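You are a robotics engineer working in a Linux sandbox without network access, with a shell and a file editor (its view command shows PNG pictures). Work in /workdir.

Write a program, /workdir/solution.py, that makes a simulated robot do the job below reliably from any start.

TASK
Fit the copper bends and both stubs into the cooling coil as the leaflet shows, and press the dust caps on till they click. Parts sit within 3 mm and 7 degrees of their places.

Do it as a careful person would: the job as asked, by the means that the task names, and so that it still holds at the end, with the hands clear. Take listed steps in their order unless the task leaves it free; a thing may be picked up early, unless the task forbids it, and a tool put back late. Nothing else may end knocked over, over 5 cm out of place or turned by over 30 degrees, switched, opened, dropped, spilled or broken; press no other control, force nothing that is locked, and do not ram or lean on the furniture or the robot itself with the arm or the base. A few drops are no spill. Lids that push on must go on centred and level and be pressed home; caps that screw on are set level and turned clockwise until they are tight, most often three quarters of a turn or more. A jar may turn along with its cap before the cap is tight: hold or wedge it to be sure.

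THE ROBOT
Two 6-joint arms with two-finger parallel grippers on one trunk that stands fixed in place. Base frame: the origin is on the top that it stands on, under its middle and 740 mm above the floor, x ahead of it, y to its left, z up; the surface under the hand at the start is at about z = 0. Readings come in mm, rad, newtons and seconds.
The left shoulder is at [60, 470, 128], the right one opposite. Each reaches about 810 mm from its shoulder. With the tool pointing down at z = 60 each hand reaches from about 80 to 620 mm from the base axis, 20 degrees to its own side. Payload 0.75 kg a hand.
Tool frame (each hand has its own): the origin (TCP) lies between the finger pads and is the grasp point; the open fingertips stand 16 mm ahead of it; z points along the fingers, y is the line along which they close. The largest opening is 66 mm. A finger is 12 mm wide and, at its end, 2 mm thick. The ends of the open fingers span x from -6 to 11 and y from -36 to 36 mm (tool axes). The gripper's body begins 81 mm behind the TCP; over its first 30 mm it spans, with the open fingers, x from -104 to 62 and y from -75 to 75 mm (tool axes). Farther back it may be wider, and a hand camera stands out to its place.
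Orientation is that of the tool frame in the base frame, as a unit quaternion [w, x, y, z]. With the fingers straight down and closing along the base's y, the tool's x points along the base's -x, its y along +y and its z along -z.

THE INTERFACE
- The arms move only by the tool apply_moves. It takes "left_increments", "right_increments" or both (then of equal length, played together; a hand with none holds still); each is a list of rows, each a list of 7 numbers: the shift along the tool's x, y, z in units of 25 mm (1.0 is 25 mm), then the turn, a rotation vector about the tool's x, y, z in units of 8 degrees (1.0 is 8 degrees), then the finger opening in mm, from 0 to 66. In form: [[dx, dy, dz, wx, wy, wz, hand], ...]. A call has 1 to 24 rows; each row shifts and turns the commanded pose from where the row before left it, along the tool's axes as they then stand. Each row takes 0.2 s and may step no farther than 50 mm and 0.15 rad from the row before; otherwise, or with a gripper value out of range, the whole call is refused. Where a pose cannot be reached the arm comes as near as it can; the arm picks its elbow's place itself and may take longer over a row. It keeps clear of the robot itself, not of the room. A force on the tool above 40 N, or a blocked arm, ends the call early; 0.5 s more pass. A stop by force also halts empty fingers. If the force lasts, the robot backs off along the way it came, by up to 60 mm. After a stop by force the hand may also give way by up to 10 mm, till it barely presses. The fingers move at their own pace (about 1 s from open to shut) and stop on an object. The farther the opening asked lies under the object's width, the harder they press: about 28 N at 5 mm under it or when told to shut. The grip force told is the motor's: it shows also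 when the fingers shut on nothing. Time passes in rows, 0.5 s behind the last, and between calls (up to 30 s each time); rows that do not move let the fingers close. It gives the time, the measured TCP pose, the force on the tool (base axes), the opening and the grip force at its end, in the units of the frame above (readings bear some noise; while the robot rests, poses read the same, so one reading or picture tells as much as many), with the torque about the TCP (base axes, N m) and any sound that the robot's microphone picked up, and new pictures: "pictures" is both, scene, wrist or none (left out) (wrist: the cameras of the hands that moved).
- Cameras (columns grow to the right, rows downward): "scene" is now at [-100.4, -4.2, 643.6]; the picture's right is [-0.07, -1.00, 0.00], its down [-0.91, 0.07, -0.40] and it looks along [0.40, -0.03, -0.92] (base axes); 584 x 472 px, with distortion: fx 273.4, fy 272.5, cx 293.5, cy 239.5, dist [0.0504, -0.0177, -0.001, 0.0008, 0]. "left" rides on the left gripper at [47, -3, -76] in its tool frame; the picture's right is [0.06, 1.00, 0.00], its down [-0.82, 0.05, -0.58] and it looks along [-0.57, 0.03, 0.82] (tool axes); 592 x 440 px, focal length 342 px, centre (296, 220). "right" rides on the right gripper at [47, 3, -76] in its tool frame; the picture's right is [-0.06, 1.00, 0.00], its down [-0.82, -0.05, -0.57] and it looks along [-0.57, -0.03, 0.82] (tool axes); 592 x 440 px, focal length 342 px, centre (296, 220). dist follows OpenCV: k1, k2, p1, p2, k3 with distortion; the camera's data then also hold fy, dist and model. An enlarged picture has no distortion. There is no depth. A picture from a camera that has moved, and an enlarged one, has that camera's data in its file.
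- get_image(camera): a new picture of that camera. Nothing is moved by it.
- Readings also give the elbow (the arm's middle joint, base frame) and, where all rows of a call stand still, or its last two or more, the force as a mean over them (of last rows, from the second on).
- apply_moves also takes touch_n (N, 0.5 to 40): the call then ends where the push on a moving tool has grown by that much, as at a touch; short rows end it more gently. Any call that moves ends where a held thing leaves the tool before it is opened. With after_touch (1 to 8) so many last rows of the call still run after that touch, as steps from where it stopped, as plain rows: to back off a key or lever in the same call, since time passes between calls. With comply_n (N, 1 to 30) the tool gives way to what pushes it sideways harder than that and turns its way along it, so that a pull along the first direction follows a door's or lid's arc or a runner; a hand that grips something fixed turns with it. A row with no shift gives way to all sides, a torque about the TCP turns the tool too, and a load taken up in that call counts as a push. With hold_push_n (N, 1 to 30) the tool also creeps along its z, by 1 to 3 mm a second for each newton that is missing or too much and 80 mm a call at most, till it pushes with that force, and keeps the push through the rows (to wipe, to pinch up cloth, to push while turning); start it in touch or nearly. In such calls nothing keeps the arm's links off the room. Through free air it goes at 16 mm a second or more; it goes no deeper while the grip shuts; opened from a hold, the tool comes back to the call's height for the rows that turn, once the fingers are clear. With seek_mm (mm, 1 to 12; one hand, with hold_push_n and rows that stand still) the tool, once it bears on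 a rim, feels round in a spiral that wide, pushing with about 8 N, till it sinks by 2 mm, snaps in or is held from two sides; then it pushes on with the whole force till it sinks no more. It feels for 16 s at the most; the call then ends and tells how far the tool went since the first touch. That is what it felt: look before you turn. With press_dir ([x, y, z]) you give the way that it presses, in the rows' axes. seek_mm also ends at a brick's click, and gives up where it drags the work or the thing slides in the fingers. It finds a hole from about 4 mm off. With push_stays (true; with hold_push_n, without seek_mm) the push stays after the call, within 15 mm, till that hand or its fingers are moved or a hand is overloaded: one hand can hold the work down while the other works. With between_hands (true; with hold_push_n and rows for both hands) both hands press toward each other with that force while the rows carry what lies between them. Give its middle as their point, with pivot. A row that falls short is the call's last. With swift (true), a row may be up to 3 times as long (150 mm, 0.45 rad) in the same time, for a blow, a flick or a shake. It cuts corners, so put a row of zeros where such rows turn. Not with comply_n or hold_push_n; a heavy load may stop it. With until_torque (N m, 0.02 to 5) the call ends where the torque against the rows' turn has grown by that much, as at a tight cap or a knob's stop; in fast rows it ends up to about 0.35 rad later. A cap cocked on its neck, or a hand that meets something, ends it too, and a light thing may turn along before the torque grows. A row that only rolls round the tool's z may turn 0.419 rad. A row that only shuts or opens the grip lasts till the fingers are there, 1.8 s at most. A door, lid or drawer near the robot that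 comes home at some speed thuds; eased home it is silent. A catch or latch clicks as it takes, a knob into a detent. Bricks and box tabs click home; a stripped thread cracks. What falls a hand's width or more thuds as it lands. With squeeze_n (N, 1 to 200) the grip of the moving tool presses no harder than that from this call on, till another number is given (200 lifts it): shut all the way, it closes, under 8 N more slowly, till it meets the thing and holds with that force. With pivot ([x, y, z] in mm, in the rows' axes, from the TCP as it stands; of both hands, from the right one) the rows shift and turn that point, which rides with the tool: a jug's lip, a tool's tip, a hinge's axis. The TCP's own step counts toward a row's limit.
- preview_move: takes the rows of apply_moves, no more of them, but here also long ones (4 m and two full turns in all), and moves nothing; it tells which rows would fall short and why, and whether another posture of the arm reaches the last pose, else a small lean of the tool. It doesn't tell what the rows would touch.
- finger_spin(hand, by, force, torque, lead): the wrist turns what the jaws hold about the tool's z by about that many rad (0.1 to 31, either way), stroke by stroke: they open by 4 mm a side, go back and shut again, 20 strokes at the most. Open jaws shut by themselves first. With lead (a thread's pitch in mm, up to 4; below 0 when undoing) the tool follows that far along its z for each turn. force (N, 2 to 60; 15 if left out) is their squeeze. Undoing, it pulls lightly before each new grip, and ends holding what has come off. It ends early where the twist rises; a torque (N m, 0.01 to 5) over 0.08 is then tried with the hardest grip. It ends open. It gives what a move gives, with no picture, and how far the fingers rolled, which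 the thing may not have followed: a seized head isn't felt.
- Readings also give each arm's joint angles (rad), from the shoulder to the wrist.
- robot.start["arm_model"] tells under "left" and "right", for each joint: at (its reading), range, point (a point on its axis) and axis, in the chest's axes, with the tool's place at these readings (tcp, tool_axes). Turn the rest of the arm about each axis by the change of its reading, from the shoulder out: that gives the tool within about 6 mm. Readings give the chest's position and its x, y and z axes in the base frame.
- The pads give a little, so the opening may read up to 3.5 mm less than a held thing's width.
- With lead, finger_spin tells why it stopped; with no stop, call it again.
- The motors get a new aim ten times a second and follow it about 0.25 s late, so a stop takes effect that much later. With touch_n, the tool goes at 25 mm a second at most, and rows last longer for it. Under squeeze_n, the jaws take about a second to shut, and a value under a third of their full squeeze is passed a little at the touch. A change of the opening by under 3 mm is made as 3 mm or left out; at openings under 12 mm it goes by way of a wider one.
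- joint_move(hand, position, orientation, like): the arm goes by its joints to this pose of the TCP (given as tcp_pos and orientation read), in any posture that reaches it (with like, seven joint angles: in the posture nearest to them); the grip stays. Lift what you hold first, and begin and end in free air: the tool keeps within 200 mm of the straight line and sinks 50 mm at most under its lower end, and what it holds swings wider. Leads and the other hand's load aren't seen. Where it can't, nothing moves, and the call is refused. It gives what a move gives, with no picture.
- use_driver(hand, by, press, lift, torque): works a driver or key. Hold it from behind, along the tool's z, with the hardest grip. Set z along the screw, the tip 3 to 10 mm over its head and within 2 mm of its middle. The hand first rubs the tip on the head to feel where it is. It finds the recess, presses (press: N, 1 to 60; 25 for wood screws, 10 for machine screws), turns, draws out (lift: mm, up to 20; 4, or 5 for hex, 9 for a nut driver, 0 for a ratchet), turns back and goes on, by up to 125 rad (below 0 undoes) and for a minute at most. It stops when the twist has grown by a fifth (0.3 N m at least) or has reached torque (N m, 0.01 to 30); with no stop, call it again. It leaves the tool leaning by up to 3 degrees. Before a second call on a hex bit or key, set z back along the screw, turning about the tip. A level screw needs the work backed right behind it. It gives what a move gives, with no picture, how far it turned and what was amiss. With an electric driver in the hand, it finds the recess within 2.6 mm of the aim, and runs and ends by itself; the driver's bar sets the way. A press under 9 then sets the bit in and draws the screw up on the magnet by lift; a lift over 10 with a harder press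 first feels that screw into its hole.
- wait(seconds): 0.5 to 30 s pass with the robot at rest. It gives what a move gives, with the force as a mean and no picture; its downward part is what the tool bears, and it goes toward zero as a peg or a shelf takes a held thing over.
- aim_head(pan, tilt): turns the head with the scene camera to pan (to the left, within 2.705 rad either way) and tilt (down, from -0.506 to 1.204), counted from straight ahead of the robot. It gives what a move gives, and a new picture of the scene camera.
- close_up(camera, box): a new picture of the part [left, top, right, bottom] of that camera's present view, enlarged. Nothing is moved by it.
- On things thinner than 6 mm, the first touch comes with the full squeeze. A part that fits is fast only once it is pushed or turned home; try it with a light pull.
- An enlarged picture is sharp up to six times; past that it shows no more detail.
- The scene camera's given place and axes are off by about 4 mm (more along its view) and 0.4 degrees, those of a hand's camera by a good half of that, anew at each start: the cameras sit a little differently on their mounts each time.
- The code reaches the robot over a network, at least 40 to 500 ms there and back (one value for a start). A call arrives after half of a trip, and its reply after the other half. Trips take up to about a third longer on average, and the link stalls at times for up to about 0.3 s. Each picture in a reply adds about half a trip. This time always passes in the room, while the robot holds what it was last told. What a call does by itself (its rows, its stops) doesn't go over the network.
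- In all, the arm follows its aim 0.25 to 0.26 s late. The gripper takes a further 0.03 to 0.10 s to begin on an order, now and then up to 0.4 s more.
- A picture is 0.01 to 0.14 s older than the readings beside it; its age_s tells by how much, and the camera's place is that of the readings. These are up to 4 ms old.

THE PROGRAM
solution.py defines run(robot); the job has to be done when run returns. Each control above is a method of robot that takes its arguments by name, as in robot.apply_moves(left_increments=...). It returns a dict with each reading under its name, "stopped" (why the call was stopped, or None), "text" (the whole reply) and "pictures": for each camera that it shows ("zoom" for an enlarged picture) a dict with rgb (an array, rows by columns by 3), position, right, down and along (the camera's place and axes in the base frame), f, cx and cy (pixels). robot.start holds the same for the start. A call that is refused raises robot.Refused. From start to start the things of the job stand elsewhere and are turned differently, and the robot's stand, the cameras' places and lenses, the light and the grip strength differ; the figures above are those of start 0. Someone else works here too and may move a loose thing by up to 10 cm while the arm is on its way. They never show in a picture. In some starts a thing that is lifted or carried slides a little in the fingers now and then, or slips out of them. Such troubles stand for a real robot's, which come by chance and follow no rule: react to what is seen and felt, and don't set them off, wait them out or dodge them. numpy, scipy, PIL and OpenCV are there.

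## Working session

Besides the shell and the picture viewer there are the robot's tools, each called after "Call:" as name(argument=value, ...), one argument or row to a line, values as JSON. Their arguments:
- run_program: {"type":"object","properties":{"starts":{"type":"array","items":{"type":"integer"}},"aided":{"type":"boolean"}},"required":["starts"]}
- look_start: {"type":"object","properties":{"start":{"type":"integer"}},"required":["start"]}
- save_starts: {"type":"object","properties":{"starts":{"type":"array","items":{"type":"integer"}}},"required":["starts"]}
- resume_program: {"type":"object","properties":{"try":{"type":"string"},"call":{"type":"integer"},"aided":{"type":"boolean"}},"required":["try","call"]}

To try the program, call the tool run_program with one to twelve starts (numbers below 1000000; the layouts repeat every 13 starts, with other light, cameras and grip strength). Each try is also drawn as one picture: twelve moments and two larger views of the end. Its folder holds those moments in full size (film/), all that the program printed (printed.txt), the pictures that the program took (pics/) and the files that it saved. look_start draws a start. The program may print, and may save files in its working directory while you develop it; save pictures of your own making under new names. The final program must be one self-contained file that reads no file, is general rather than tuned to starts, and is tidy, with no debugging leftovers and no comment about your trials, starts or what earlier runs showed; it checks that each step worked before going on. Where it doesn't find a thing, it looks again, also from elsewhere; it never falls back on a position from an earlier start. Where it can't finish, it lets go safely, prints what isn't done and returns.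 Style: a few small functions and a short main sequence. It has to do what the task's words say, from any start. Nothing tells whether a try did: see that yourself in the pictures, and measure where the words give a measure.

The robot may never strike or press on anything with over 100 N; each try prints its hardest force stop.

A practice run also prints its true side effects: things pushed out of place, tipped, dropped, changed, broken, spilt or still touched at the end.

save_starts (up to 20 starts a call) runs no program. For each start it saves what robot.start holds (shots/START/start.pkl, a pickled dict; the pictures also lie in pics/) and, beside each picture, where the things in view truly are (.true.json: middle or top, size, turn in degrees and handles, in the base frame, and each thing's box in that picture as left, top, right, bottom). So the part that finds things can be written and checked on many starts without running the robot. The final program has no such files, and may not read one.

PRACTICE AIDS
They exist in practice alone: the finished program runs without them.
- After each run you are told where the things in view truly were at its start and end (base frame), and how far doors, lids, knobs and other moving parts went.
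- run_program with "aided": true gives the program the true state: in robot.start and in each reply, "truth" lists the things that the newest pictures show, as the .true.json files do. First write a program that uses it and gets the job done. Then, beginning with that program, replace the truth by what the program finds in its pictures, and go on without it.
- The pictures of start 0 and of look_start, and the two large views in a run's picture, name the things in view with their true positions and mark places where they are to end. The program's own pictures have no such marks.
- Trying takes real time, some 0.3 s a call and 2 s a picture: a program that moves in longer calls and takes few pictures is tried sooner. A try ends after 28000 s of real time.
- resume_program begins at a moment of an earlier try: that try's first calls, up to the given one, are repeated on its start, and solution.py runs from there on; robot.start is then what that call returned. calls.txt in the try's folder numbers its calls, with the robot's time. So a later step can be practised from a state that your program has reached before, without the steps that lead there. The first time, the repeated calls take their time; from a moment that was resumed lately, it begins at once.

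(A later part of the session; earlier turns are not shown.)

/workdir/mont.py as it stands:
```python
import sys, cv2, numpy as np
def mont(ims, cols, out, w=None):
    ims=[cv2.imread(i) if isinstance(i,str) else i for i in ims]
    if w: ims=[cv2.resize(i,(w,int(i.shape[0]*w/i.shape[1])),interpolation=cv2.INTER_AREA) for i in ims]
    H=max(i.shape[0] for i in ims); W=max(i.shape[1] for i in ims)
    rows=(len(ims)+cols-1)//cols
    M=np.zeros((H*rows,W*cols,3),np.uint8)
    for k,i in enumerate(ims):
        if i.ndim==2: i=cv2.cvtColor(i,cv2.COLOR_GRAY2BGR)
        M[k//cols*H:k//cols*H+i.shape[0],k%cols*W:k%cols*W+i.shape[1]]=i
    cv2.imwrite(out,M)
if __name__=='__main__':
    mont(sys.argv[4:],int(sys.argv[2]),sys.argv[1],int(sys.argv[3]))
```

View /workdir/tmp/a.png

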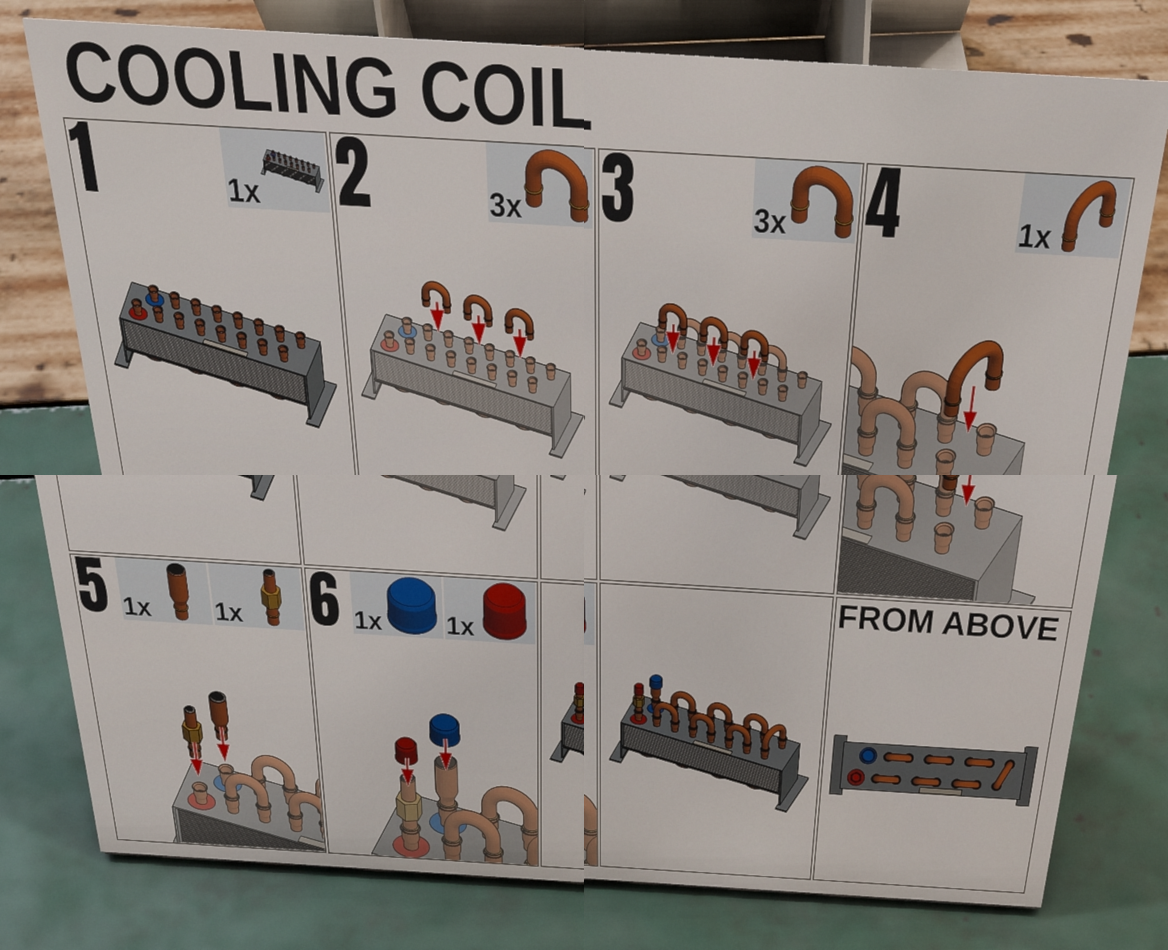

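View /workdir/tmp/b.png

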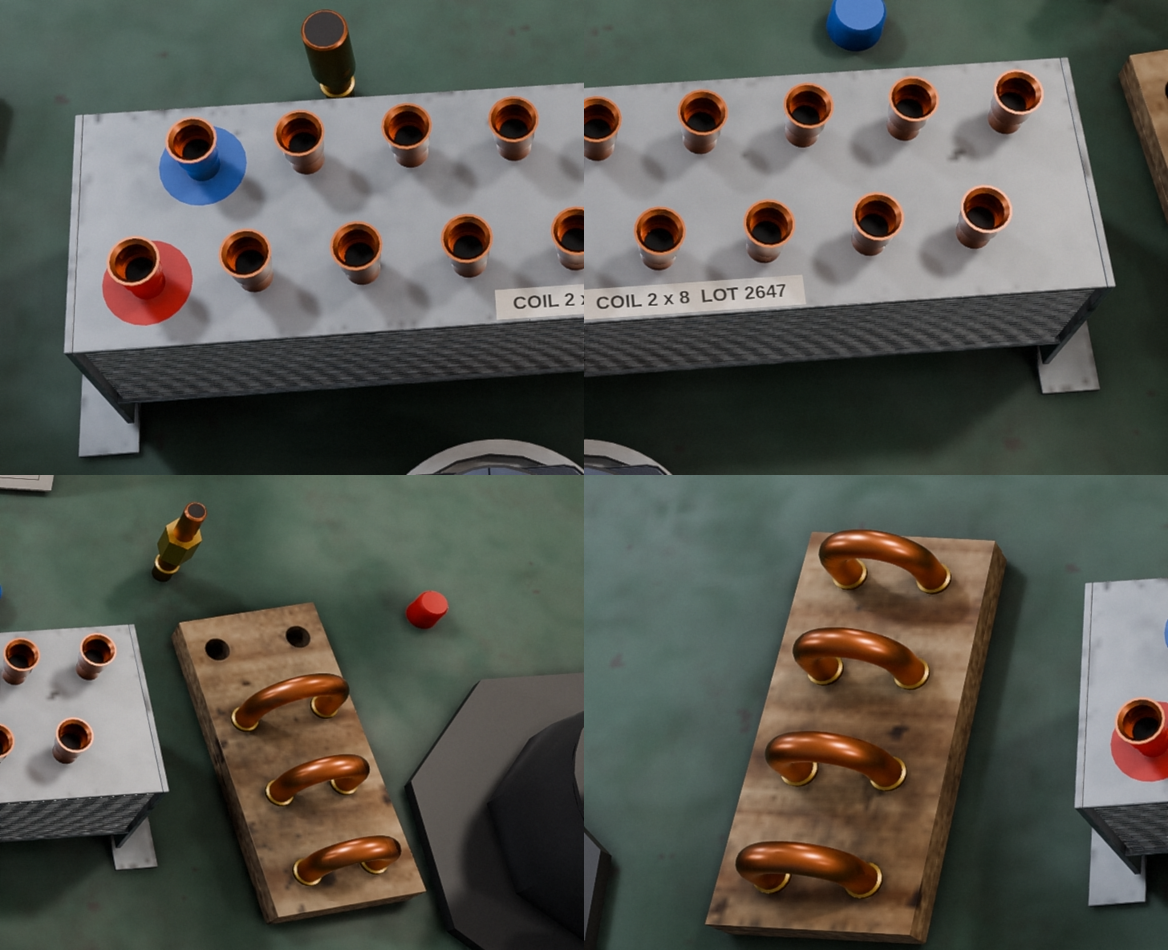

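```bash
cd /workdir
cat > h0.py <<'EOF'
import numpy as np, pickle, time
from scipy.spatial.transform import Rotation as Rot
np.set_printoptions(precision=2,suppress=True,linewidth=160)
class H:
    def __init__(s,robot):
        s.robot=robot; s.last=robot.start; s.log=[('start',{},robot.start,'')]
        s.cmd={h:s.pose(h) for h in ('left','right')}; s.op={'left':66,'right':66}
    def call(s,name,tag='',**kw):
        r=getattr(s.robot,name)(**kw)
        if 'left_tcp_pos' in r: s.last=r
        s.log.append((name,dict(kw,cmd={h:s.cmd[h].copy() for h in s.cmd}),r,tag))
        if r.get('stopped'): print('STOPPED',tag,r['stopped'])
        return r
    def pose(s,h,r=None):
        r=r or s.last; q=r[h+'_orientation']; T=np.eye(4)
        T[:3,:3]=Rot.from_quat([*q[1:],q[0]]).as_matrix(); T[:3,3]=r[h+'_tcp_pos']; return T
    def rows(s,A,B,op,step=30,turn=0.12):
        rv=Rot.from_matrix(A[:3,:3].T@B[:3,:3]).as_rotvec(); d=B[:3,3]-A[:3,3]
        n=int(max(1,np.ceil(np.linalg.norm(d)/step),np.ceil(np.linalg.norm(rv)/turn)))
        return [[*((A[:3,:3]@Rot.from_rotvec(rv*i/n).as_matrix()).T@d/n/25).tolist(),*(np.degrees(rv)/n/8).tolist(),op] for i in range(n)]
    def go(s,h,B,op=None,step=30,tag='',frm=None,**kw):
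        if op is not None: s.op[h]=op
        rows=s.rows(s.cmd[h] if frm is None else frm,B,s.op[h],step); s.cmd[h]=B.copy()
        for i in range(0,len(rows),24):
            r=s.call('apply_moves',tag,**{h+'_increments':rows[i:i+24]},**kw)
        return r
    def show(s,h,tag=''):
        P=s.pose(h); C=s.cmd[h]
        print(tag,h,'pos',P[:3,3],'err',P[:3,3]-C[:3,3],'rot',np.degrees(Rot.from_matrix(P[:3,:3]@C[:3,:3].T).as_rotvec()),'F',s.last[h+'_force'],'op',s.last[h+'_opening'],s.last[h+'_finger_force'])
    def save(s): pickle.dump(s.log,open('log.pkl','wb'))
def down(x,y,z,yaw,tilt=0):
    "yaw: heading of the tool's x (camera side), degrees"
    T=np.eye(4); T[:3,:3]=(Rot.from_euler('z',yaw,degrees=True)*Rot.from_euler('x',180,degrees=True)*Rot.from_euler('y',tilt,degrees=True)).as_matrix(); T[:3,3]=x,y,z; return T
def sh(T,d):
    T=T.copy(); T[:3,3]+=d; return T
EOF
cat h0.py - > solution.py <<'EOF'
def run(robot):
    s=H(robot)
    try:
        h='left'
        for i in range(3):
            s.go(h,s.cmd[h]); s.show(h,'zero')
        s.go('right',down(300,-400,300,180)); s.show('right')
        s.go(h,down(247,150,250,90),pictures='both'); s.show(h)
        for i in range(2):
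            s.go(h,s.cmd[h]); s.show(h,'zero')
        s.go(h,down(247,150,185,90),pictures='both'); s.show(h)
        s.call('close_up',camera='scene',box=[150,120,370,320])
        for ax in range(3):
            for sg in [1]*6+[-1]*12+[1]*6:
                s.go(h,sh(s.cmd[h],np.eye(3)[ax]*sg*1.0),pictures='wrist',tag='step'); s.show(h,f'ax{ax} {sg}')
    finally: s.save()
EOF
```

```text
(no output)
```

Call:
run_program(
  starts=[2],
  aided=true,
)

```text
start 2: the program ran to its end; ended at 70 s after 81 calls; force stops 0; side effects: none; picture: runs/003_start2/film.png
truly, at the start (base frame, mm): narrow coil bend middle [226.0, 371.0, 35.0], turned -92.0 degrees; narrow coil bend middle [272.0, 369.0, 35.0], turned -92.0 degrees; narrow coil bend middle [318.0, 367.0, 35.0], turned -92.0 degrees; narrow coil bend middle [363.0, 365.0, 35.0], turned -92.0 degrees; narrow coil bend middle [104.0, -197.0, 35.0], turned -98.0 degrees; narrow coil bend middle [149.0, -203.0, 35.0], turned -98.0 degrees; wide coil bend middle [195.0, -209.0, 37.0], turned -98.0 degrees; inlet stub middle [337.0, 85.0, 36.0], turned 13.0 degrees; wide outlet stub middle [354.0, -124.0, 31.0], turned -25.0 degrees; red dust cap middle [389.0, -74.0, 9.0], turned 125.0 degrees; blue dust cap middle [157.0, -321.0, 9.0], turned 35.0 degrees; finned cooling coil middle [223.0, 74.0, 62.0], turned -90.0 degrees; leaflet middle [550.0, 201.0, 133.0], turned -91.0 degrees; drilled kitting block middle [172.0, -206.0, 10.0], turned -8.0 degrees; drilled kitting block middle [295.0, 368.0, 10.0], turned -2.0 degrees
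truly, at the end (base frame, mm): narrow coil bend middle [226.0, 371.0, 35.0], turned -92.0 degrees; narrow coil bend middle [272.0, 369.0, 35.0], turned -92.0 degrees; narrow coil bend middle [318.0, 367.0, 35.0], turned -92.0 degrees; narrow coil bend middle [363.0, 365.0, 35.0], turned -92.0 degrees; narrow coil bend middle [104.0, -197.0, 35.0], turned -98.0 degrees; narrow coil bend middle [149.0, -203.0, 35.0], turned -98.0 degrees; wide coil bend middle [195.0, -209.0, 37.0], turned -98.0 degrees; inlet stub middle [337.0, 85.0, 36.0], turned 13.0 degrees; wide outlet stub middle [354.0, -124.0, 31.0], turned -25.0 degrees; red dust cap middle [389.0, -74.0, 9.0], turned 125.0 degrees; blue dust cap middle [157.0, -321.0, 9.0], turned 35.0 degrees; finned cooling coil middle [223.0, 74.0, 62.0], turned -90.0 degrees; drilled kitting block middle [295.0, 368.0, 10.0], turned -2.0 degrees; leaflet middle [550.0, 201.0, 133.0], turned -91.0 degrees; drilled kitting block middle [172.0, -206.0, 10.0], turned -8.0 degrees
rr [-0.3 -0.9 -3. ] rot [0.49 0.16 0.16] F [2.2, -4.6, -1.3] op 66.0 0.0
ax2 1 left pos [246.7 149.1 184.1] err [-0.3 -0.9 -3.9] rot [0.49 0.16 0.16] F [2.6, -5.1, -0.3] op 66.0 0.1
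ax2 1 left pos [246.4 149.5 184.1] err [-0.6 -0.5 -4.9] rot [0.73 0.24 0.16] F [1.9, -4.3, -2.0] op 66.0 0.0
ax2 1 left pos [246.1 150.2 184.3] err [-0.9  0.2 -5.7] rot [0.81 0.32 0.16] F [-0.5, -2.2, -3.0] op 66.0 0.0
ax2 1 left pos [246.1 150.2 184.5] err [-0.9  0.2 -6.5] rot [0.81 0.32 0.16] F [1.4, -2.0, -2.9] op 66.0 0.1
ax2 -1 left pos [246.2 150.1 184.7] err [-0.8  0.1 -5.3] rot [0.81 0.32 0.16] F [-0.2, -2.3, -3.4] op 66.0 0.0
ax2 -1 left pos [246.4 149.8 184.8] err [-0.6 -0.2 -4.2] rot [0.73 0.24 0.16] F [0.9, -4.6, -1.6] op 66.0 0.1
ax2 -1 left pos [246.8 149.4 184.8] err [-0.2 -0.6 -3.2] rot [0.49 0.16 0.08] F [2.5, -5.0, 0.5] op 66.0 0.0
ax2 -1 left pos [247.  149.  184.8] err [ 0.  -1.  -2.2] rot [0.32 0.   0.16] F [3.2, -6.8, 1.2] op 66.0 0.1
ax2 -1 left pos [247.1 149.1 184.8] err [ 0.1 -0.9 -1.2] rot [0.32 0.   0.16] F [2.1, -6.0, 1.0] op 66.0 0.0
ax2 -1 left pos [247.3 148.7 184.6] err [ 0.3 -1.3 -0.4] rot [ 0.24 -0.08  0.16] F [3.2, -6.6, 2.5] op 66.0 0.1
ax2 -1 left pos [247.4 148.4 183.8] err [ 0.4 -1.6 -0.2] rot [ 0.08 -0.08  0.08] F [3.5, -5.9, 2.3] op 66.0 0.0
ax2 -1 left pos [247.8 147.9 183.6] err [ 0.8 -2.1  0.6] rot [-0.08 -0.24  0.08] F [1.9, -5.9, 2.8] op 66.0 0.1
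ax2 -1 left pos [247.4 148.3 182.7] err [ 0.4 -1.7  0.7] rot [-0.   -0.16  0.08] F [3.1, -6.2, 2.3] op 66.0 0.1
ax2 -1 left pos [247.4 148.6 181.9] err [ 0.4 -1.4  0.9] rot [-0.   -0.16  0.08] F [2.6, -5.7, 3.1] op 66.0 0.0
ax2 -1 left pos [247.6 148.3 181.8] err [ 0.6 -1.7  1.8] rot [-0.08 -0.24  0.08] F [2.3, -4.8, 2.7] op 66.0 0.1
ax2 -1 left pos [247.4 148.6 180. ] err [ 0.4 -1.4  1. ] rot [-0.   -0.16  0.08] F [2.9, -5.8, 2.4] op 66.0 0.1
ax2 1 left pos [247.5 148.6 179.9] err [ 0.5 -1.4 -0.1] rot [-0.   -0.16  0.08] F [0.1, -2.6, 1.3] op 66.0 0.0
ax2 1 left pos [247.2 149.1 179.9] err [ 0.2 -0.9 -1.1] rot [ 0.08 -0.08  0.16] F [0.0, -3.4, -0.7] op 66.0 0.1
ax2 1 left pos [247.  149.5 180.1] err [ 0.  -0.5 -1.9] rot [0.16 0.   0.16] F [1.6, -1.9, 0.7] op 66.0 0.1
ax2 1 left pos [246.5 150.3 180.1] err [-0.5  0.3 -2.9] rot [0.41 0.08 0.16] F [0.2, 0.0, -1.3] op 66.0 0.0
ax2 1 left pos [246.2 150.8 180.2] err [-0.8  0.8 -3.8] rot [0.49 0.16 0.16] F [-0.3, -0.9, -1.9] op 66.0 0.0
ax2 1 left pos [246.  151.3 180.2] err [-1.   1.3 -4.8] rot [0.73 0.24 0.16] F [-0.9, 0.3, -3.7] op 66.0 0.0
```

```bash
cd /workdir; head -56 runs/003_start2/printed.txt | sed 's/ op .*//; s/left //'; p=runs/003_start2/pics; ls $p | head -20; python3 mont.py tmp/a.png 2 0 $p/001_left.png $p/002_left.png $p/002_scene.png $p/003_zoom.png
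```

```text
zero pos [322.5 146.3 266.1] err [0.5 0.1 0. ] rot [ 0.11 -0.11 -0.  ] F [0.4, 0.4, 1.0]
zero pos [322.5 146.3 266.1] err [0.5 0.1 0. ] rot [ 0.11 -0.11 -0.  ] F [1.2, -0.3, 0.3]
zero pos [322.5 146.3 266.1] err [0.5 0.1 0. ] rot [ 0.11 -0.11 -0.  ] F [0.0, 0.2, 0.8]
 right pos [ 303.6 -399.7  300.2] err [3.6 0.3 0.2] rot [0.46 0.11 0.  ] F [6.1, 2.2, 4.6]
 pos [250.5 149.6 247.3] err [ 3.5 -0.4 -2.7] rot [0.41 0.08 0.97] F [4.0, -8.1, 4.1]
zero pos [250.4 149.6 247.2] err [ 3.4 -0.4 -2.8] rot [0.32 0.   0.65] F [5.4, -8.0, 3.9]
zero pos [250.3 149.7 247.2] err [ 3.3 -0.3 -2.8] rot [0.32 0.   0.65] F [4.3, -7.4, 2.7]
 pos [249.5 150.7 185.8] err [2.5 0.7 0.8] rot [-0.   -0.16  0.65] F [3.5, -5.2, 3.0]
ax0 1 pos [248.2 150.2 184.8] err [ 0.2  0.2 -0.2] rot [-0.   -0.16  0.4 ] F [0.0, -1.6, 0.5]
ax0 1 pos [248.2 150.2 184.8] err [-0.8  0.2 -0.2] rot [-0.   -0.16  0.32] F [-0.7, -1.7, 0.6]
ax0 1 pos [248.3 150.2 184.8] err [-1.7  0.2 -0.2] rot [-0.   -0.16  0.16] F [-1.0, 0.8, -0.4]
ax0 1 pos [248.6 150.6 184.8] err [-2.4  0.6 -0.2] rot [-0.   -0.16  0.08] F [-3.4, 6.1, -2.8]
ax0 1 pos [249.2 151.3 185.3] err [-2.8  1.3  0.3] rot [ 0.08 -0.08  0.08] F [-5.2, 6.0, -2.6]
ax0 1 pos [250.2 151.  185. ] err [-2.8  1.   0. ] rot [ 0.08 -0.08  0.08] F [-4.1, 6.5, -2.4]
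ax0 -1 pos [250.3 150.9 185.1] err [-1.7  0.9  0.1] rot [ 0.08 -0.08  0.08] F [-4.2, 5.5, -1.9]
ax0 -1 pos [250.3 150.8 185.2] err [-0.7  0.8  0.2] rot [ 0.08 -0.08  0.08] F [-1.0, 0.5, 0.4]
ax0 -1 pos [250.3 150.7 185.2] err [0.3 0.7 0.2] rot [ 0.08 -0.08  0.08] F [-0.2, 0.5, 0.1]
ax0 -1 pos [250.3 150.7 185.2] err [1.3 0.7 0.2] rot [ 0.08 -0.08  0.08] F [0.1, -0.6, -0.8]
ax0 -1 pos [250.3 150.6 185.2] err [2.3 0.6 0.2] rot [ 0.08 -0.08  0.08] F [2.4, -1.2, 1.4]
ax0 -1 pos [249.2 149.9 185.3] err [ 2.2 -0.1  0.3] rot [-0.   -0.16  0.08] F [4.0, -4.3, 1.9]
ax0 -1 pos [249.1 149.9 185.3] err [ 3.1 -0.1  0.3] rot [ 0.08 -0.08  0.08] F [3.0, -3.9, 2.1]
ax0 -1 pos [248.3 149.6 184.6] err [ 3.3 -0.4 -0.4] rot [ 0.08 -0.08  0.08] F [5.1, -5.2, 2.3]
ax0 -1 pos [247.6 149.6 184. ] err [ 3.6 -0.4 -1. ] rot [0.16 0.   0.16] F [4.4, -6.8, 1.2]
ax0 -1 pos [246.6 149.8 183.6] err [ 3.6 -0.2 -1.4] rot [0.32 0.   0.16] F [4.5, -6.9, 2.3]
ax0 -1 pos [245.1 148.9 183.3] err [ 3.1 -1.1 -1.7] rot [0.32 0.   0.16] F [5.3, -7.2, 1.6]
ax0 -1 pos [243.9 149.7 183.1] err [ 2.9 -0.3 -1.9] rot [0.32 0.   0.16] F [4.5, -7.5, 2.2]
ax0 1 pos [243.8 149.7 183.1] err [ 1.8 -0.3 -1.9] rot [0.32 0.   0.16] F [5.7, -7.0, 1.1]
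ax0 1 pos [243.8 149.8 183.1] err [ 0.8 -0.2 -1.9] rot [0.32 0.   0.16] F [2.4, -3.1, -0.7]
ax0 1 pos [243.8 149.8 183.1] err [-0.2 -0.2 -1.9] rot [0.32 0.   0.16] F [3.0, -4.6, 0.6]
ax0 1 pos [243.8 149.9 183.2] err [-1.2 -0.1 -1.8] rot [0.32 0.   0.16] F [0.5, -1.4, -0.7]
ax0 1 pos [243.8 149.9 183.2] err [-2.2 -0.1 -1.8] rot [0.32 0.   0.16] F [0.5, -2.1, -0.7]
ax0 1 pos [244.1 150.1 183.3] err [-2.9  0.1 -1.7] rot [0.32 0.   0.  ] F [-0.8, -1.2, -1.8]
ax1 1 pos [245.1 150.6 183.1] err [-1.9 -0.4 -1.9] rot [0.32 0.   0.  ] F [0.4, -2.8, -0.8]
ax1 1 pos [245.2 150.6 183.1] err [-1.8 -1.4 -1.9] rot [0.32 0.   0.16] F [0.9, -3.5, -1.0]
ax1 1 pos [245.4 150.8 183.2] err [-1.6 -2.2 -1.8] rot [0.32 0.   0.  ] F [3.5, -5.6, 1.4]
ax1 1 pos [245.9 151.4 183.1] err [-1.1 -2.6 -1.9] rot [0.32 0.   0.16] F [3.9, -8.4, 2.6]
ax1 1 pos [246.4 152.  183.3] err [-0.6 -3.  -1.7] rot [0.32 0.   0.16] F [2.8, -7.2, 1.5]
ax1 1 pos [246.6 153.2 183.4] err [-0.4 -2.8 -1.6] rot [0.32 0.   0.16] F [3.4, -7.7, 0.4]
ax1 -1 pos [246.6 153.4 183.4] err [-0.4 -1.6 -1.6] rot [0.32 0.   0.16] F [4.0, -7.9, 1.4]
ax1 -1 pos [246.6 153.4 183.4] err [-0.4 -0.6 -1.6] rot [0.32 0.   0.16] F [0.5, -2.7, 0.4]
ax1 -1 pos [246.7 153.4 183.4] err [-0.3  0.4 -1.6] rot [0.32 0.   0.16] F [-0.6, 1.0, -1.4]
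ax1 -1 pos [246.7 153.4 183.5] err [-0.3  1.4 -1.5] rot [0.32 0.   0.16] F [-0.8, 0.5, -1.5]
ax1 -1 pos [246.7 153.3 183.8] err [-0.3  2.3 -1.2] rot [0.32 0.   0.16] F [-2.6, 5.6, -4.2]
ax1 -1 pos [247.  153.3 184. ] err [ 0.   3.3 -1. ] rot [0.32 0.   0.16] F [-2.3, 5.2, -2.7]
ax1 -1 pos [247.1 152.7 184.8] err [ 0.1  3.7 -0.2] rot [ 0.08 -0.08  0.16] F [-4.0, 8.0, -3.3]
ax1 -1 pos [247.2 152.5 185.6] err [0.2 4.5 0.6] rot [ 0.08 -0.08  0.16] F [-3.1, 7.7, -3.0]
ax1 -1 pos [247.2 150.8 185.4] err [0.2 3.8 0.4] rot [ 0.08 -0.08  0.16] F [-3.3, 7.8, -3.0]
ax1 -1 pos [247.3 150.3 185.1] err [0.3 4.3 0.1] rot [ 0.08 -0.08  0.16] F [-3.8, 6.4, -3.0]
ax1 -1 pos [247.7 148.6 184.8] err [ 0.7  3.6 -0.2] rot [ 0.08 -0.08  0.16] F [-3.4, 7.4, -3.0]
ax1 -1 pos [248.  147.5 185.2] err [1.  3.5 0.2] rot [ 0.08 -0.08  0.16] F [-2.8, 8.0, -3.9]
ax1 1 pos [248.  147.3 185.3] err [1.  2.3 0.3] rot [ 0.08 -0.08  0.16] F [-1.3, 4.3, -1.2]
ax1 1 pos [248.  147.2 185.4] err [1.  1.2 0.4] rot [ 0.08 -0.08  0.16] F [1.2, -0.9, 0.7]
ax1 1 pos [248.  147.1 185.3] err [1.  0.1 0.3] rot [ 0.08 -0.08  0.16] F [1.4, -2.2, 1.2]
ax1 1 pos [247.9 147.2 184.9] err [ 0.9 -0.8 -0.1] rot [ 0.08 -0.08  0.16] F [3.5, -5.6, 2.6]
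ax1 1 pos [247.8 147.3 184.8] err [ 0.8 -1.7 -0.2] rot [ 0.08 -0.08  0.16] F [3.2, -6.1, 2.3]
ax1 1 pos [247.3 147.9 184.1] err [ 0.3 -2.1 -0.9] rot [0.16 0.   0.16] F [4.6, -8.2, 2.0]
000_left.json
000_left.png
000_right.json
000_right.png
000_scene.json
000_scene.png
005_left.json
005_left.png
005_scene.json
005_scene.png
008_left.json
008_left.png
008_scene.json
008_scene.png
009_zoom.json
009_zoom.png
010_left.json
010_left.png
011_left.json
011_left.png[ WARN:0@0.006] global loadsave.cpp:275 findDecoder imread_('runs/003_start2/pics/001_left.png'): can't open/read file: check file path/integrity
[ WARN:0@0.006] global loadsave.cpp:275 findDecoder imread_('runs/003_start2/pics/002_left.png'): can't open/read file: check file path/integrity
[ WARN:0@0.006] global loadsave.cpp:275 findDecoder imread_('runs/003_start2/pics/002_scene.png'): can't open/read file: check file path/integrity
[ WARN:0@0.006] global loadsave.cpp:275 findDecoder imread_('runs/003_start2/pics/003_zoom.png'): can't open/read file: check file path/integrity
Traceback (most recent call last):
  File "/workdir/mont.py", line 13, in <module>
    mont(sys.argv[4:],int(sys.argv[2]),sys.argv[1],int(sys.argv[3]))
    ~~~~^^^^^^^^^^^^^^^^^^^^^^^^^^^^^^^^^^^^^^^^^^^^^^^^^^^^^^^^^^^^
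  File "/workdir/mont.py", line 5, in mont
    H=max(i.shape[0] for i in ims); W=max(i.shape[1] for i in ims)
  File "/workdir/mont.py", line 5, in <genexpr>
    H=max(i.shape[0] for i in ims); W=max(i.shape[1] for i in ims)
          ^^^^^^^
AttributeError: 'NoneType' object has no attribute 'shape'
```

View /workdir/tmp/a.png

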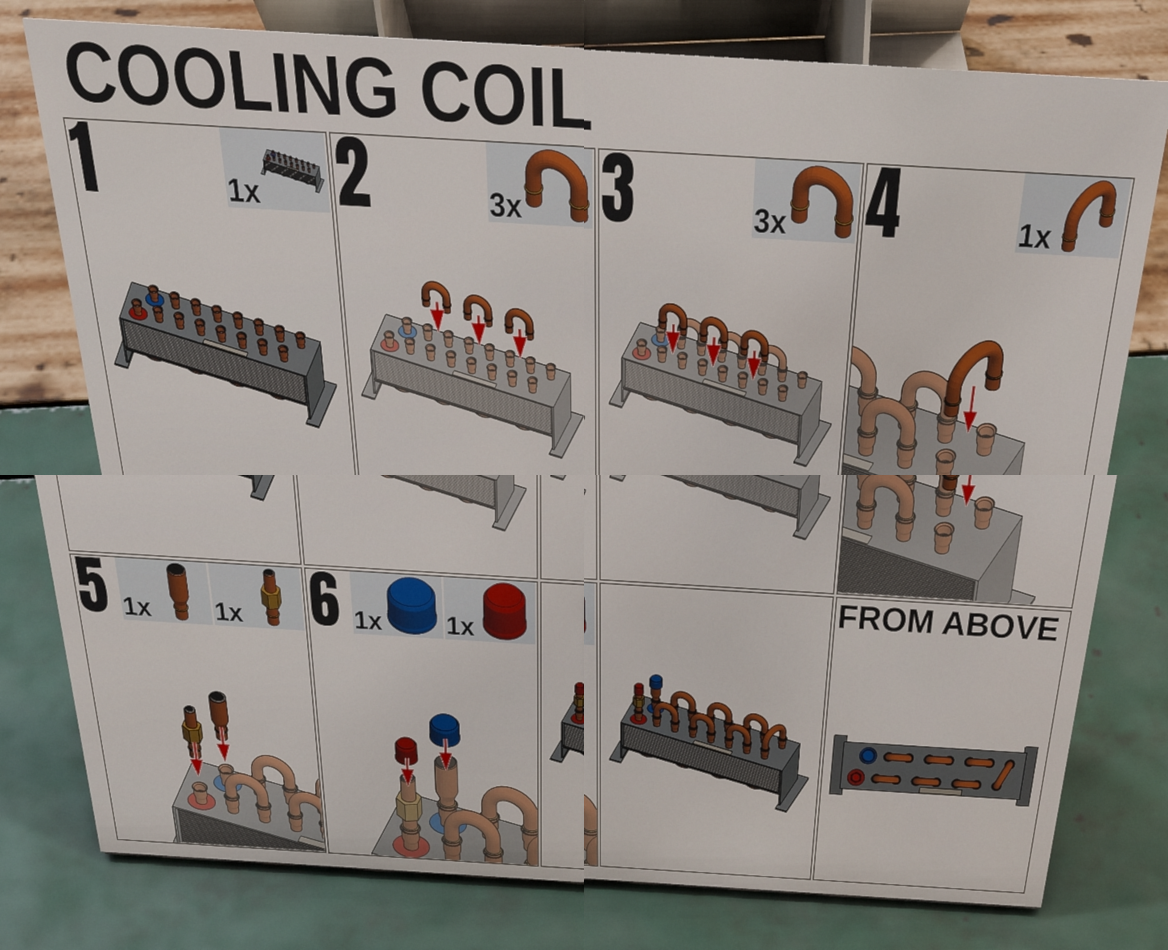

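```bash
cd /workdir; p=runs/003_start2/pics; python3 mont.py tmp/a.png 2 0 $p/005_left.png $p/008_left.png $p/008_scene.png $p/009_zoom.png
```

```text
(no output)
```

View /workdir/tmp/a.png

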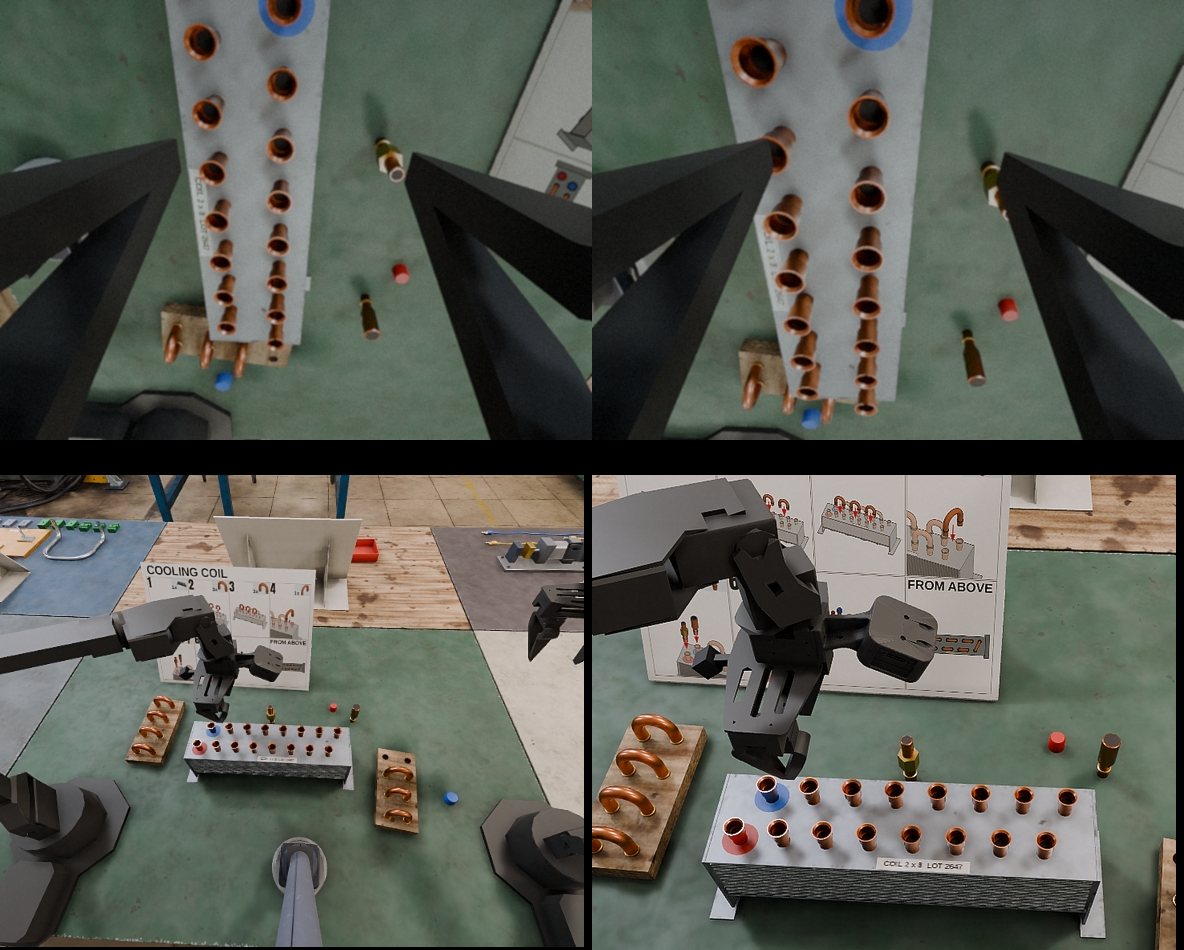

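```bash
cd /workdir; cat >> h0.py <<'EOF'
def proj(p,X):
    d=np.array(X,float)-p['position']; z=d@p['along']
    return np.array([p['cx']+p['f']*(d@p['right'])/z,p['cy']+p['f']*(d@p['down'])/z])
def zoom(s,cam,pic,X,w,tag=''):
    u,v=proj(pic,X); Hh,W=pic['rgb'].shape[:2]; hh=w*Hh/W
    u=np.clip(u,w/2,W-w/2); v=np.clip(v,hh/2,Hh-hh/2)
    return s.call('close_up',tag,camera=cam,box=[float(u-w/2),float(v-hh/2),float(u+w/2),float(v+hh/2)])
EOF
cat h0.py - > solution.py <<'EOF'
def run(robot):
    s=H(robot)
    try:
        print(down(0,0,0,180,-30))
        h='left'
        s.go(h,down(170,150,260,180,-40)); 
        r=s.go(h,down(170,150,100,180,-40),pictures='both'); s.show(h); p=r['pictures'][h]
        zoom(s,h,p,[249,160,112],200)
        zoom(s,h,p,[249,140,112],100)
        s.go(h,down(130,243,100,218,-40))
        r=s.go(h,down(130,243,45,218,-40),pictures='both'); s.show(h); p=r['pictures'][h]
        zoom(s,h,p,[193,292,40],220)
        s.go(h,down(130,243,200,218,-40))
        h='right'
        s.go(h,down(380,-320,260,250,-40))
        r=s.go(h,down(380,-320,45,250,-40),pictures='both'); s.show(h); p=r['pictures'][h]
        zoom(s,h,p,[370,-236,36],290)
        zoom(s,h,p,[427,-43,31],140)
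        zoom(s,h,p,[512,-133,9],100)
        zoom(s,h,p,[548,-224,9],100)
    finally: s.save()
EOF
python3 -c "
from h0 import *
print(down(0,0,0,180,-30))"
```

```text
[[-0.87  0.    0.5   0.  ]
 [ 0.    1.    0.    0.  ]
 [-0.5   0.   -0.87  0.  ]
 [ 0.    0.    0.    1.  ]]
```

Call:
run_program(
  starts=[6],
  aided=true,
)

```text
start 6: the program ran to its end; ended at 15 s after 14 calls; force stops 0; side effects: none; picture: runs/004_start6/film.png
truly, at the start (base frame, mm): narrow coil bend middle [192.0, 291.0, 35.0], turned -52.0 degrees; narrow coil bend middle [229.0, 319.0, 35.0], turned -52.0 degrees; narrow coil bend middle [265.0, 348.0, 35.0], turned -52.0 degrees; narrow coil bend middle [301.0, 376.0, 35.0], turned -52.0 degrees; narrow coil bend middle [129.0, -247.0, 35.0], turned -85.0 degrees; narrow coil bend middle [174.0, -243.0, 35.0], turned -85.0 degrees; wide coil bend middle [220.0, -239.0, 37.0], turned -85.0 degrees; inlet stub middle [370.0, -236.0, 36.0], turned 95.0 degrees; wide outlet stub middle [427.0, -43.0, 31.0], turned 93.0 degrees; red dust cap middle [512.0, -133.0, 9.0], turned 9.0 degrees; blue dust cap middle [548.0, -224.0, 9.0], turned -9.0 degrees; finned cooling coil middle [273.0, 24.0, 62.0], turned -90.0 degrees; drilled kitting block middle [197.0, -241.0, 10.0], turned 5.0 degrees; drilled kitting block middle [247.0, 334.0, 10.0], turned 38.0 degrees; leaflet middle [657.0, 135.0, 133.0], turned -88.0 degrees
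truly, at the end (base frame, mm): narrow coil bend middle [192.0, 291.0, 35.0], turned -52.0 degrees; narrow coil bend middle [229.0, 319.0, 35.0], turned -52.0 degrees; narrow coil bend middle [265.0, 348.0, 35.0], turned -52.0 degrees; narrow coil bend middle [301.0, 376.0, 35.0], turned -52.0 degrees; narrow coil bend middle [129.0, -247.0, 35.0], turned -85.0 degrees; narrow coil bend middle [174.0, -243.0, 35.0], turned -85.0 degrees; wide coil bend middle [220.0, -239.0, 37.0], turned -85.0 degrees; inlet stub middle [370.0, -236.0, 36.0], turned 95.0 degrees; wide outlet stub middle [427.0, -43.0, 31.0], turned 93.0 degrees; red dust cap middle [512.0, -133.0, 9.0], turned 9.0 degrees; blue dust cap middle [548.0, -224.0, 9.0], turned -9.0 degrees; drilled kitting block middle [197.0, -241.0, 10.0], turned 5.0 degrees; drilled kitting block middle [247.0, 334.0, 10.0], turned 38.0 degrees; finned cooling coil middle [273.0, 24.0, 62.0], turned -90.0 degrees
[[-0.87  0.    0.5   0.  ]
 [ 0.    1.    0.    0.  ]
 [-0.5   0.   -0.87  0.  ]
 [ 0.    0.    0.    1.  ]]
 left pos [170.1 147.5 103.9] err [ 0.1 -2.5  3.9] rot [-0.56 -0.24  0.53] F [-0.2, -0.6, 2.6] op 65.9 0.1
 left pos [129.7 239.9  50.2] err [-0.3 -3.1  5.2] rot [-0.84 -0.11 -0.16] F [0.6, -1.4, 2.9] op 65.9 0.1
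 right pos [ 380.1 -320.1   52.3] err [ 0.1 -0.1  7.3] rot [ 0.77 -0.44 -0.13] F [2.5, -0.7, 3.4] op 65.9 0.0
```

```bash
cd /workdir; p=runs/004_start6/pics; ls $p/*.png | tr '\n' ' '; python3 -c "
from mont import *
import glob
f=sorted(glob.glob('$p/*zoom.png'))+['$p/010_right.png','$p/010_scene.png']
ims=[cv2.imread(i)[::-1,::-1] if 'scene' not in i else cv2.imread(i) for i in f]
mont(ims,3,'tmp/a.png')"
```

```text
runs/004_start6/pics/000_left.png runs/004_start6/pics/000_right.png runs/004_start6/pics/000_scene.png runs/004_start6/pics/002_left.png runs/004_start6/pics/002_scene.png runs/004_start6/pics/003_zoom.png runs/004_start6/pics/004_zoom.png runs/004_start6/pics/006_left.png runs/004_start6/pics/006_scene.png runs/004_start6/pics/007_zoom.png runs/004_start6/pics/011_right.png runs/004_start6/pics/011_scene.png runs/004_start6/pics/012_zoom.png runs/004_start6/pics/013_zoom.png runs/004_start6/pics/014_zoom.png runs/004_start6/pics/015_zoom.png [ WARN:0@0.061] global loadsave.cpp:275 findDecoder imread_('runs/004_start6/pics/010_right.png'): can't open/read file: check file path/integrity
Traceback (most recent call last):
  File "<string>", line 5, in <module>
    ims=[cv2.imread(i)[::-1,::-1] if 'scene' not in i else cv2.imread(i) for i in f]
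         ~~~~~~~~~~~~~^^^^^^^^^^^
TypeError: 'NoneType' object is not subscriptable
```

View /workdir/tmp/a.png

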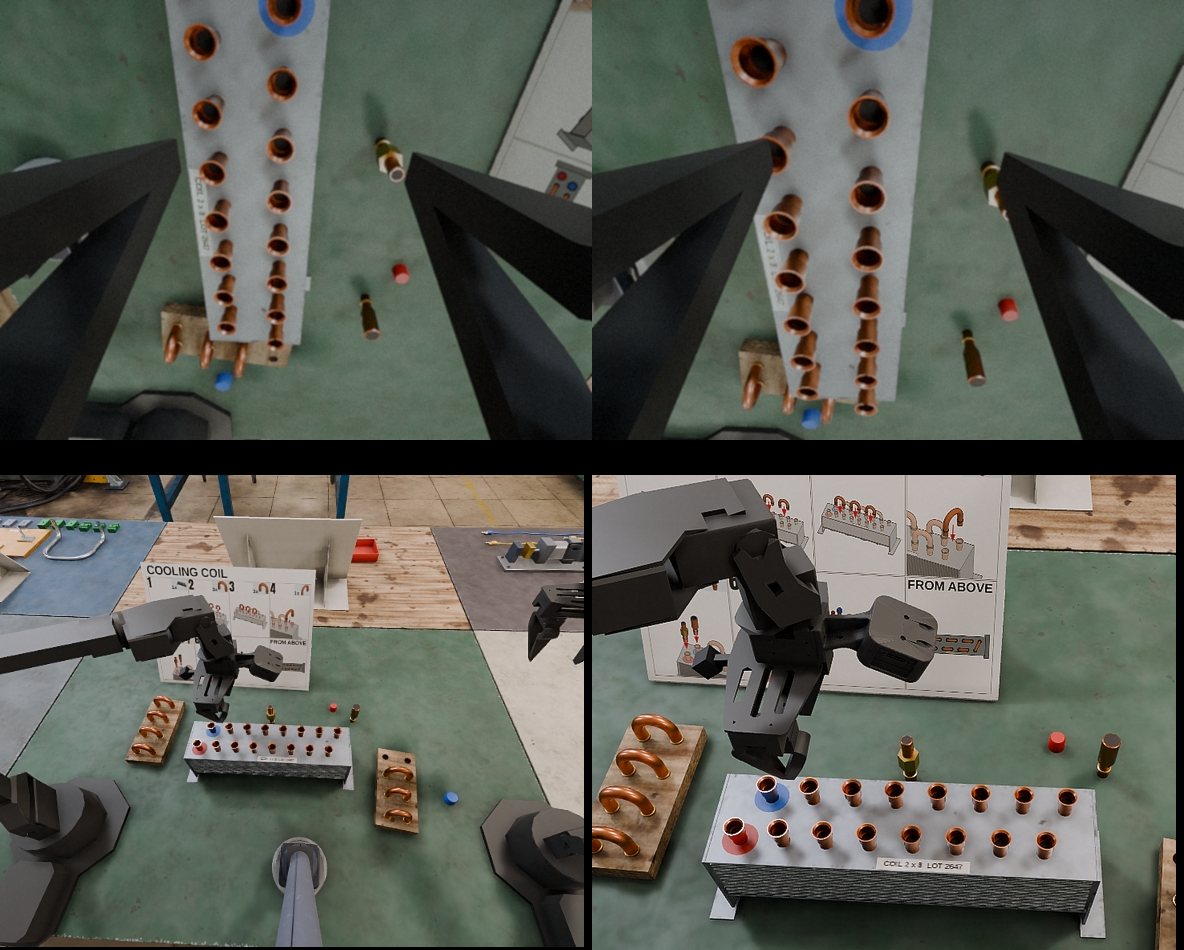

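```bash
cd /workdir; p=runs/004_start6/pics; rm tmp/a.png; python3 -c "
from mont import *
import glob
f=sorted(glob.glob('$p/*zoom.png'))+['$p/011_right.png','$p/011_scene.png']
ims=[cv2.imread(i)[::-1,::-1] if 'scene' not in i else cv2.imread(i) for i in f]
mont(ims,3,'tmp/a.png')"
```

```text
(no output)
```

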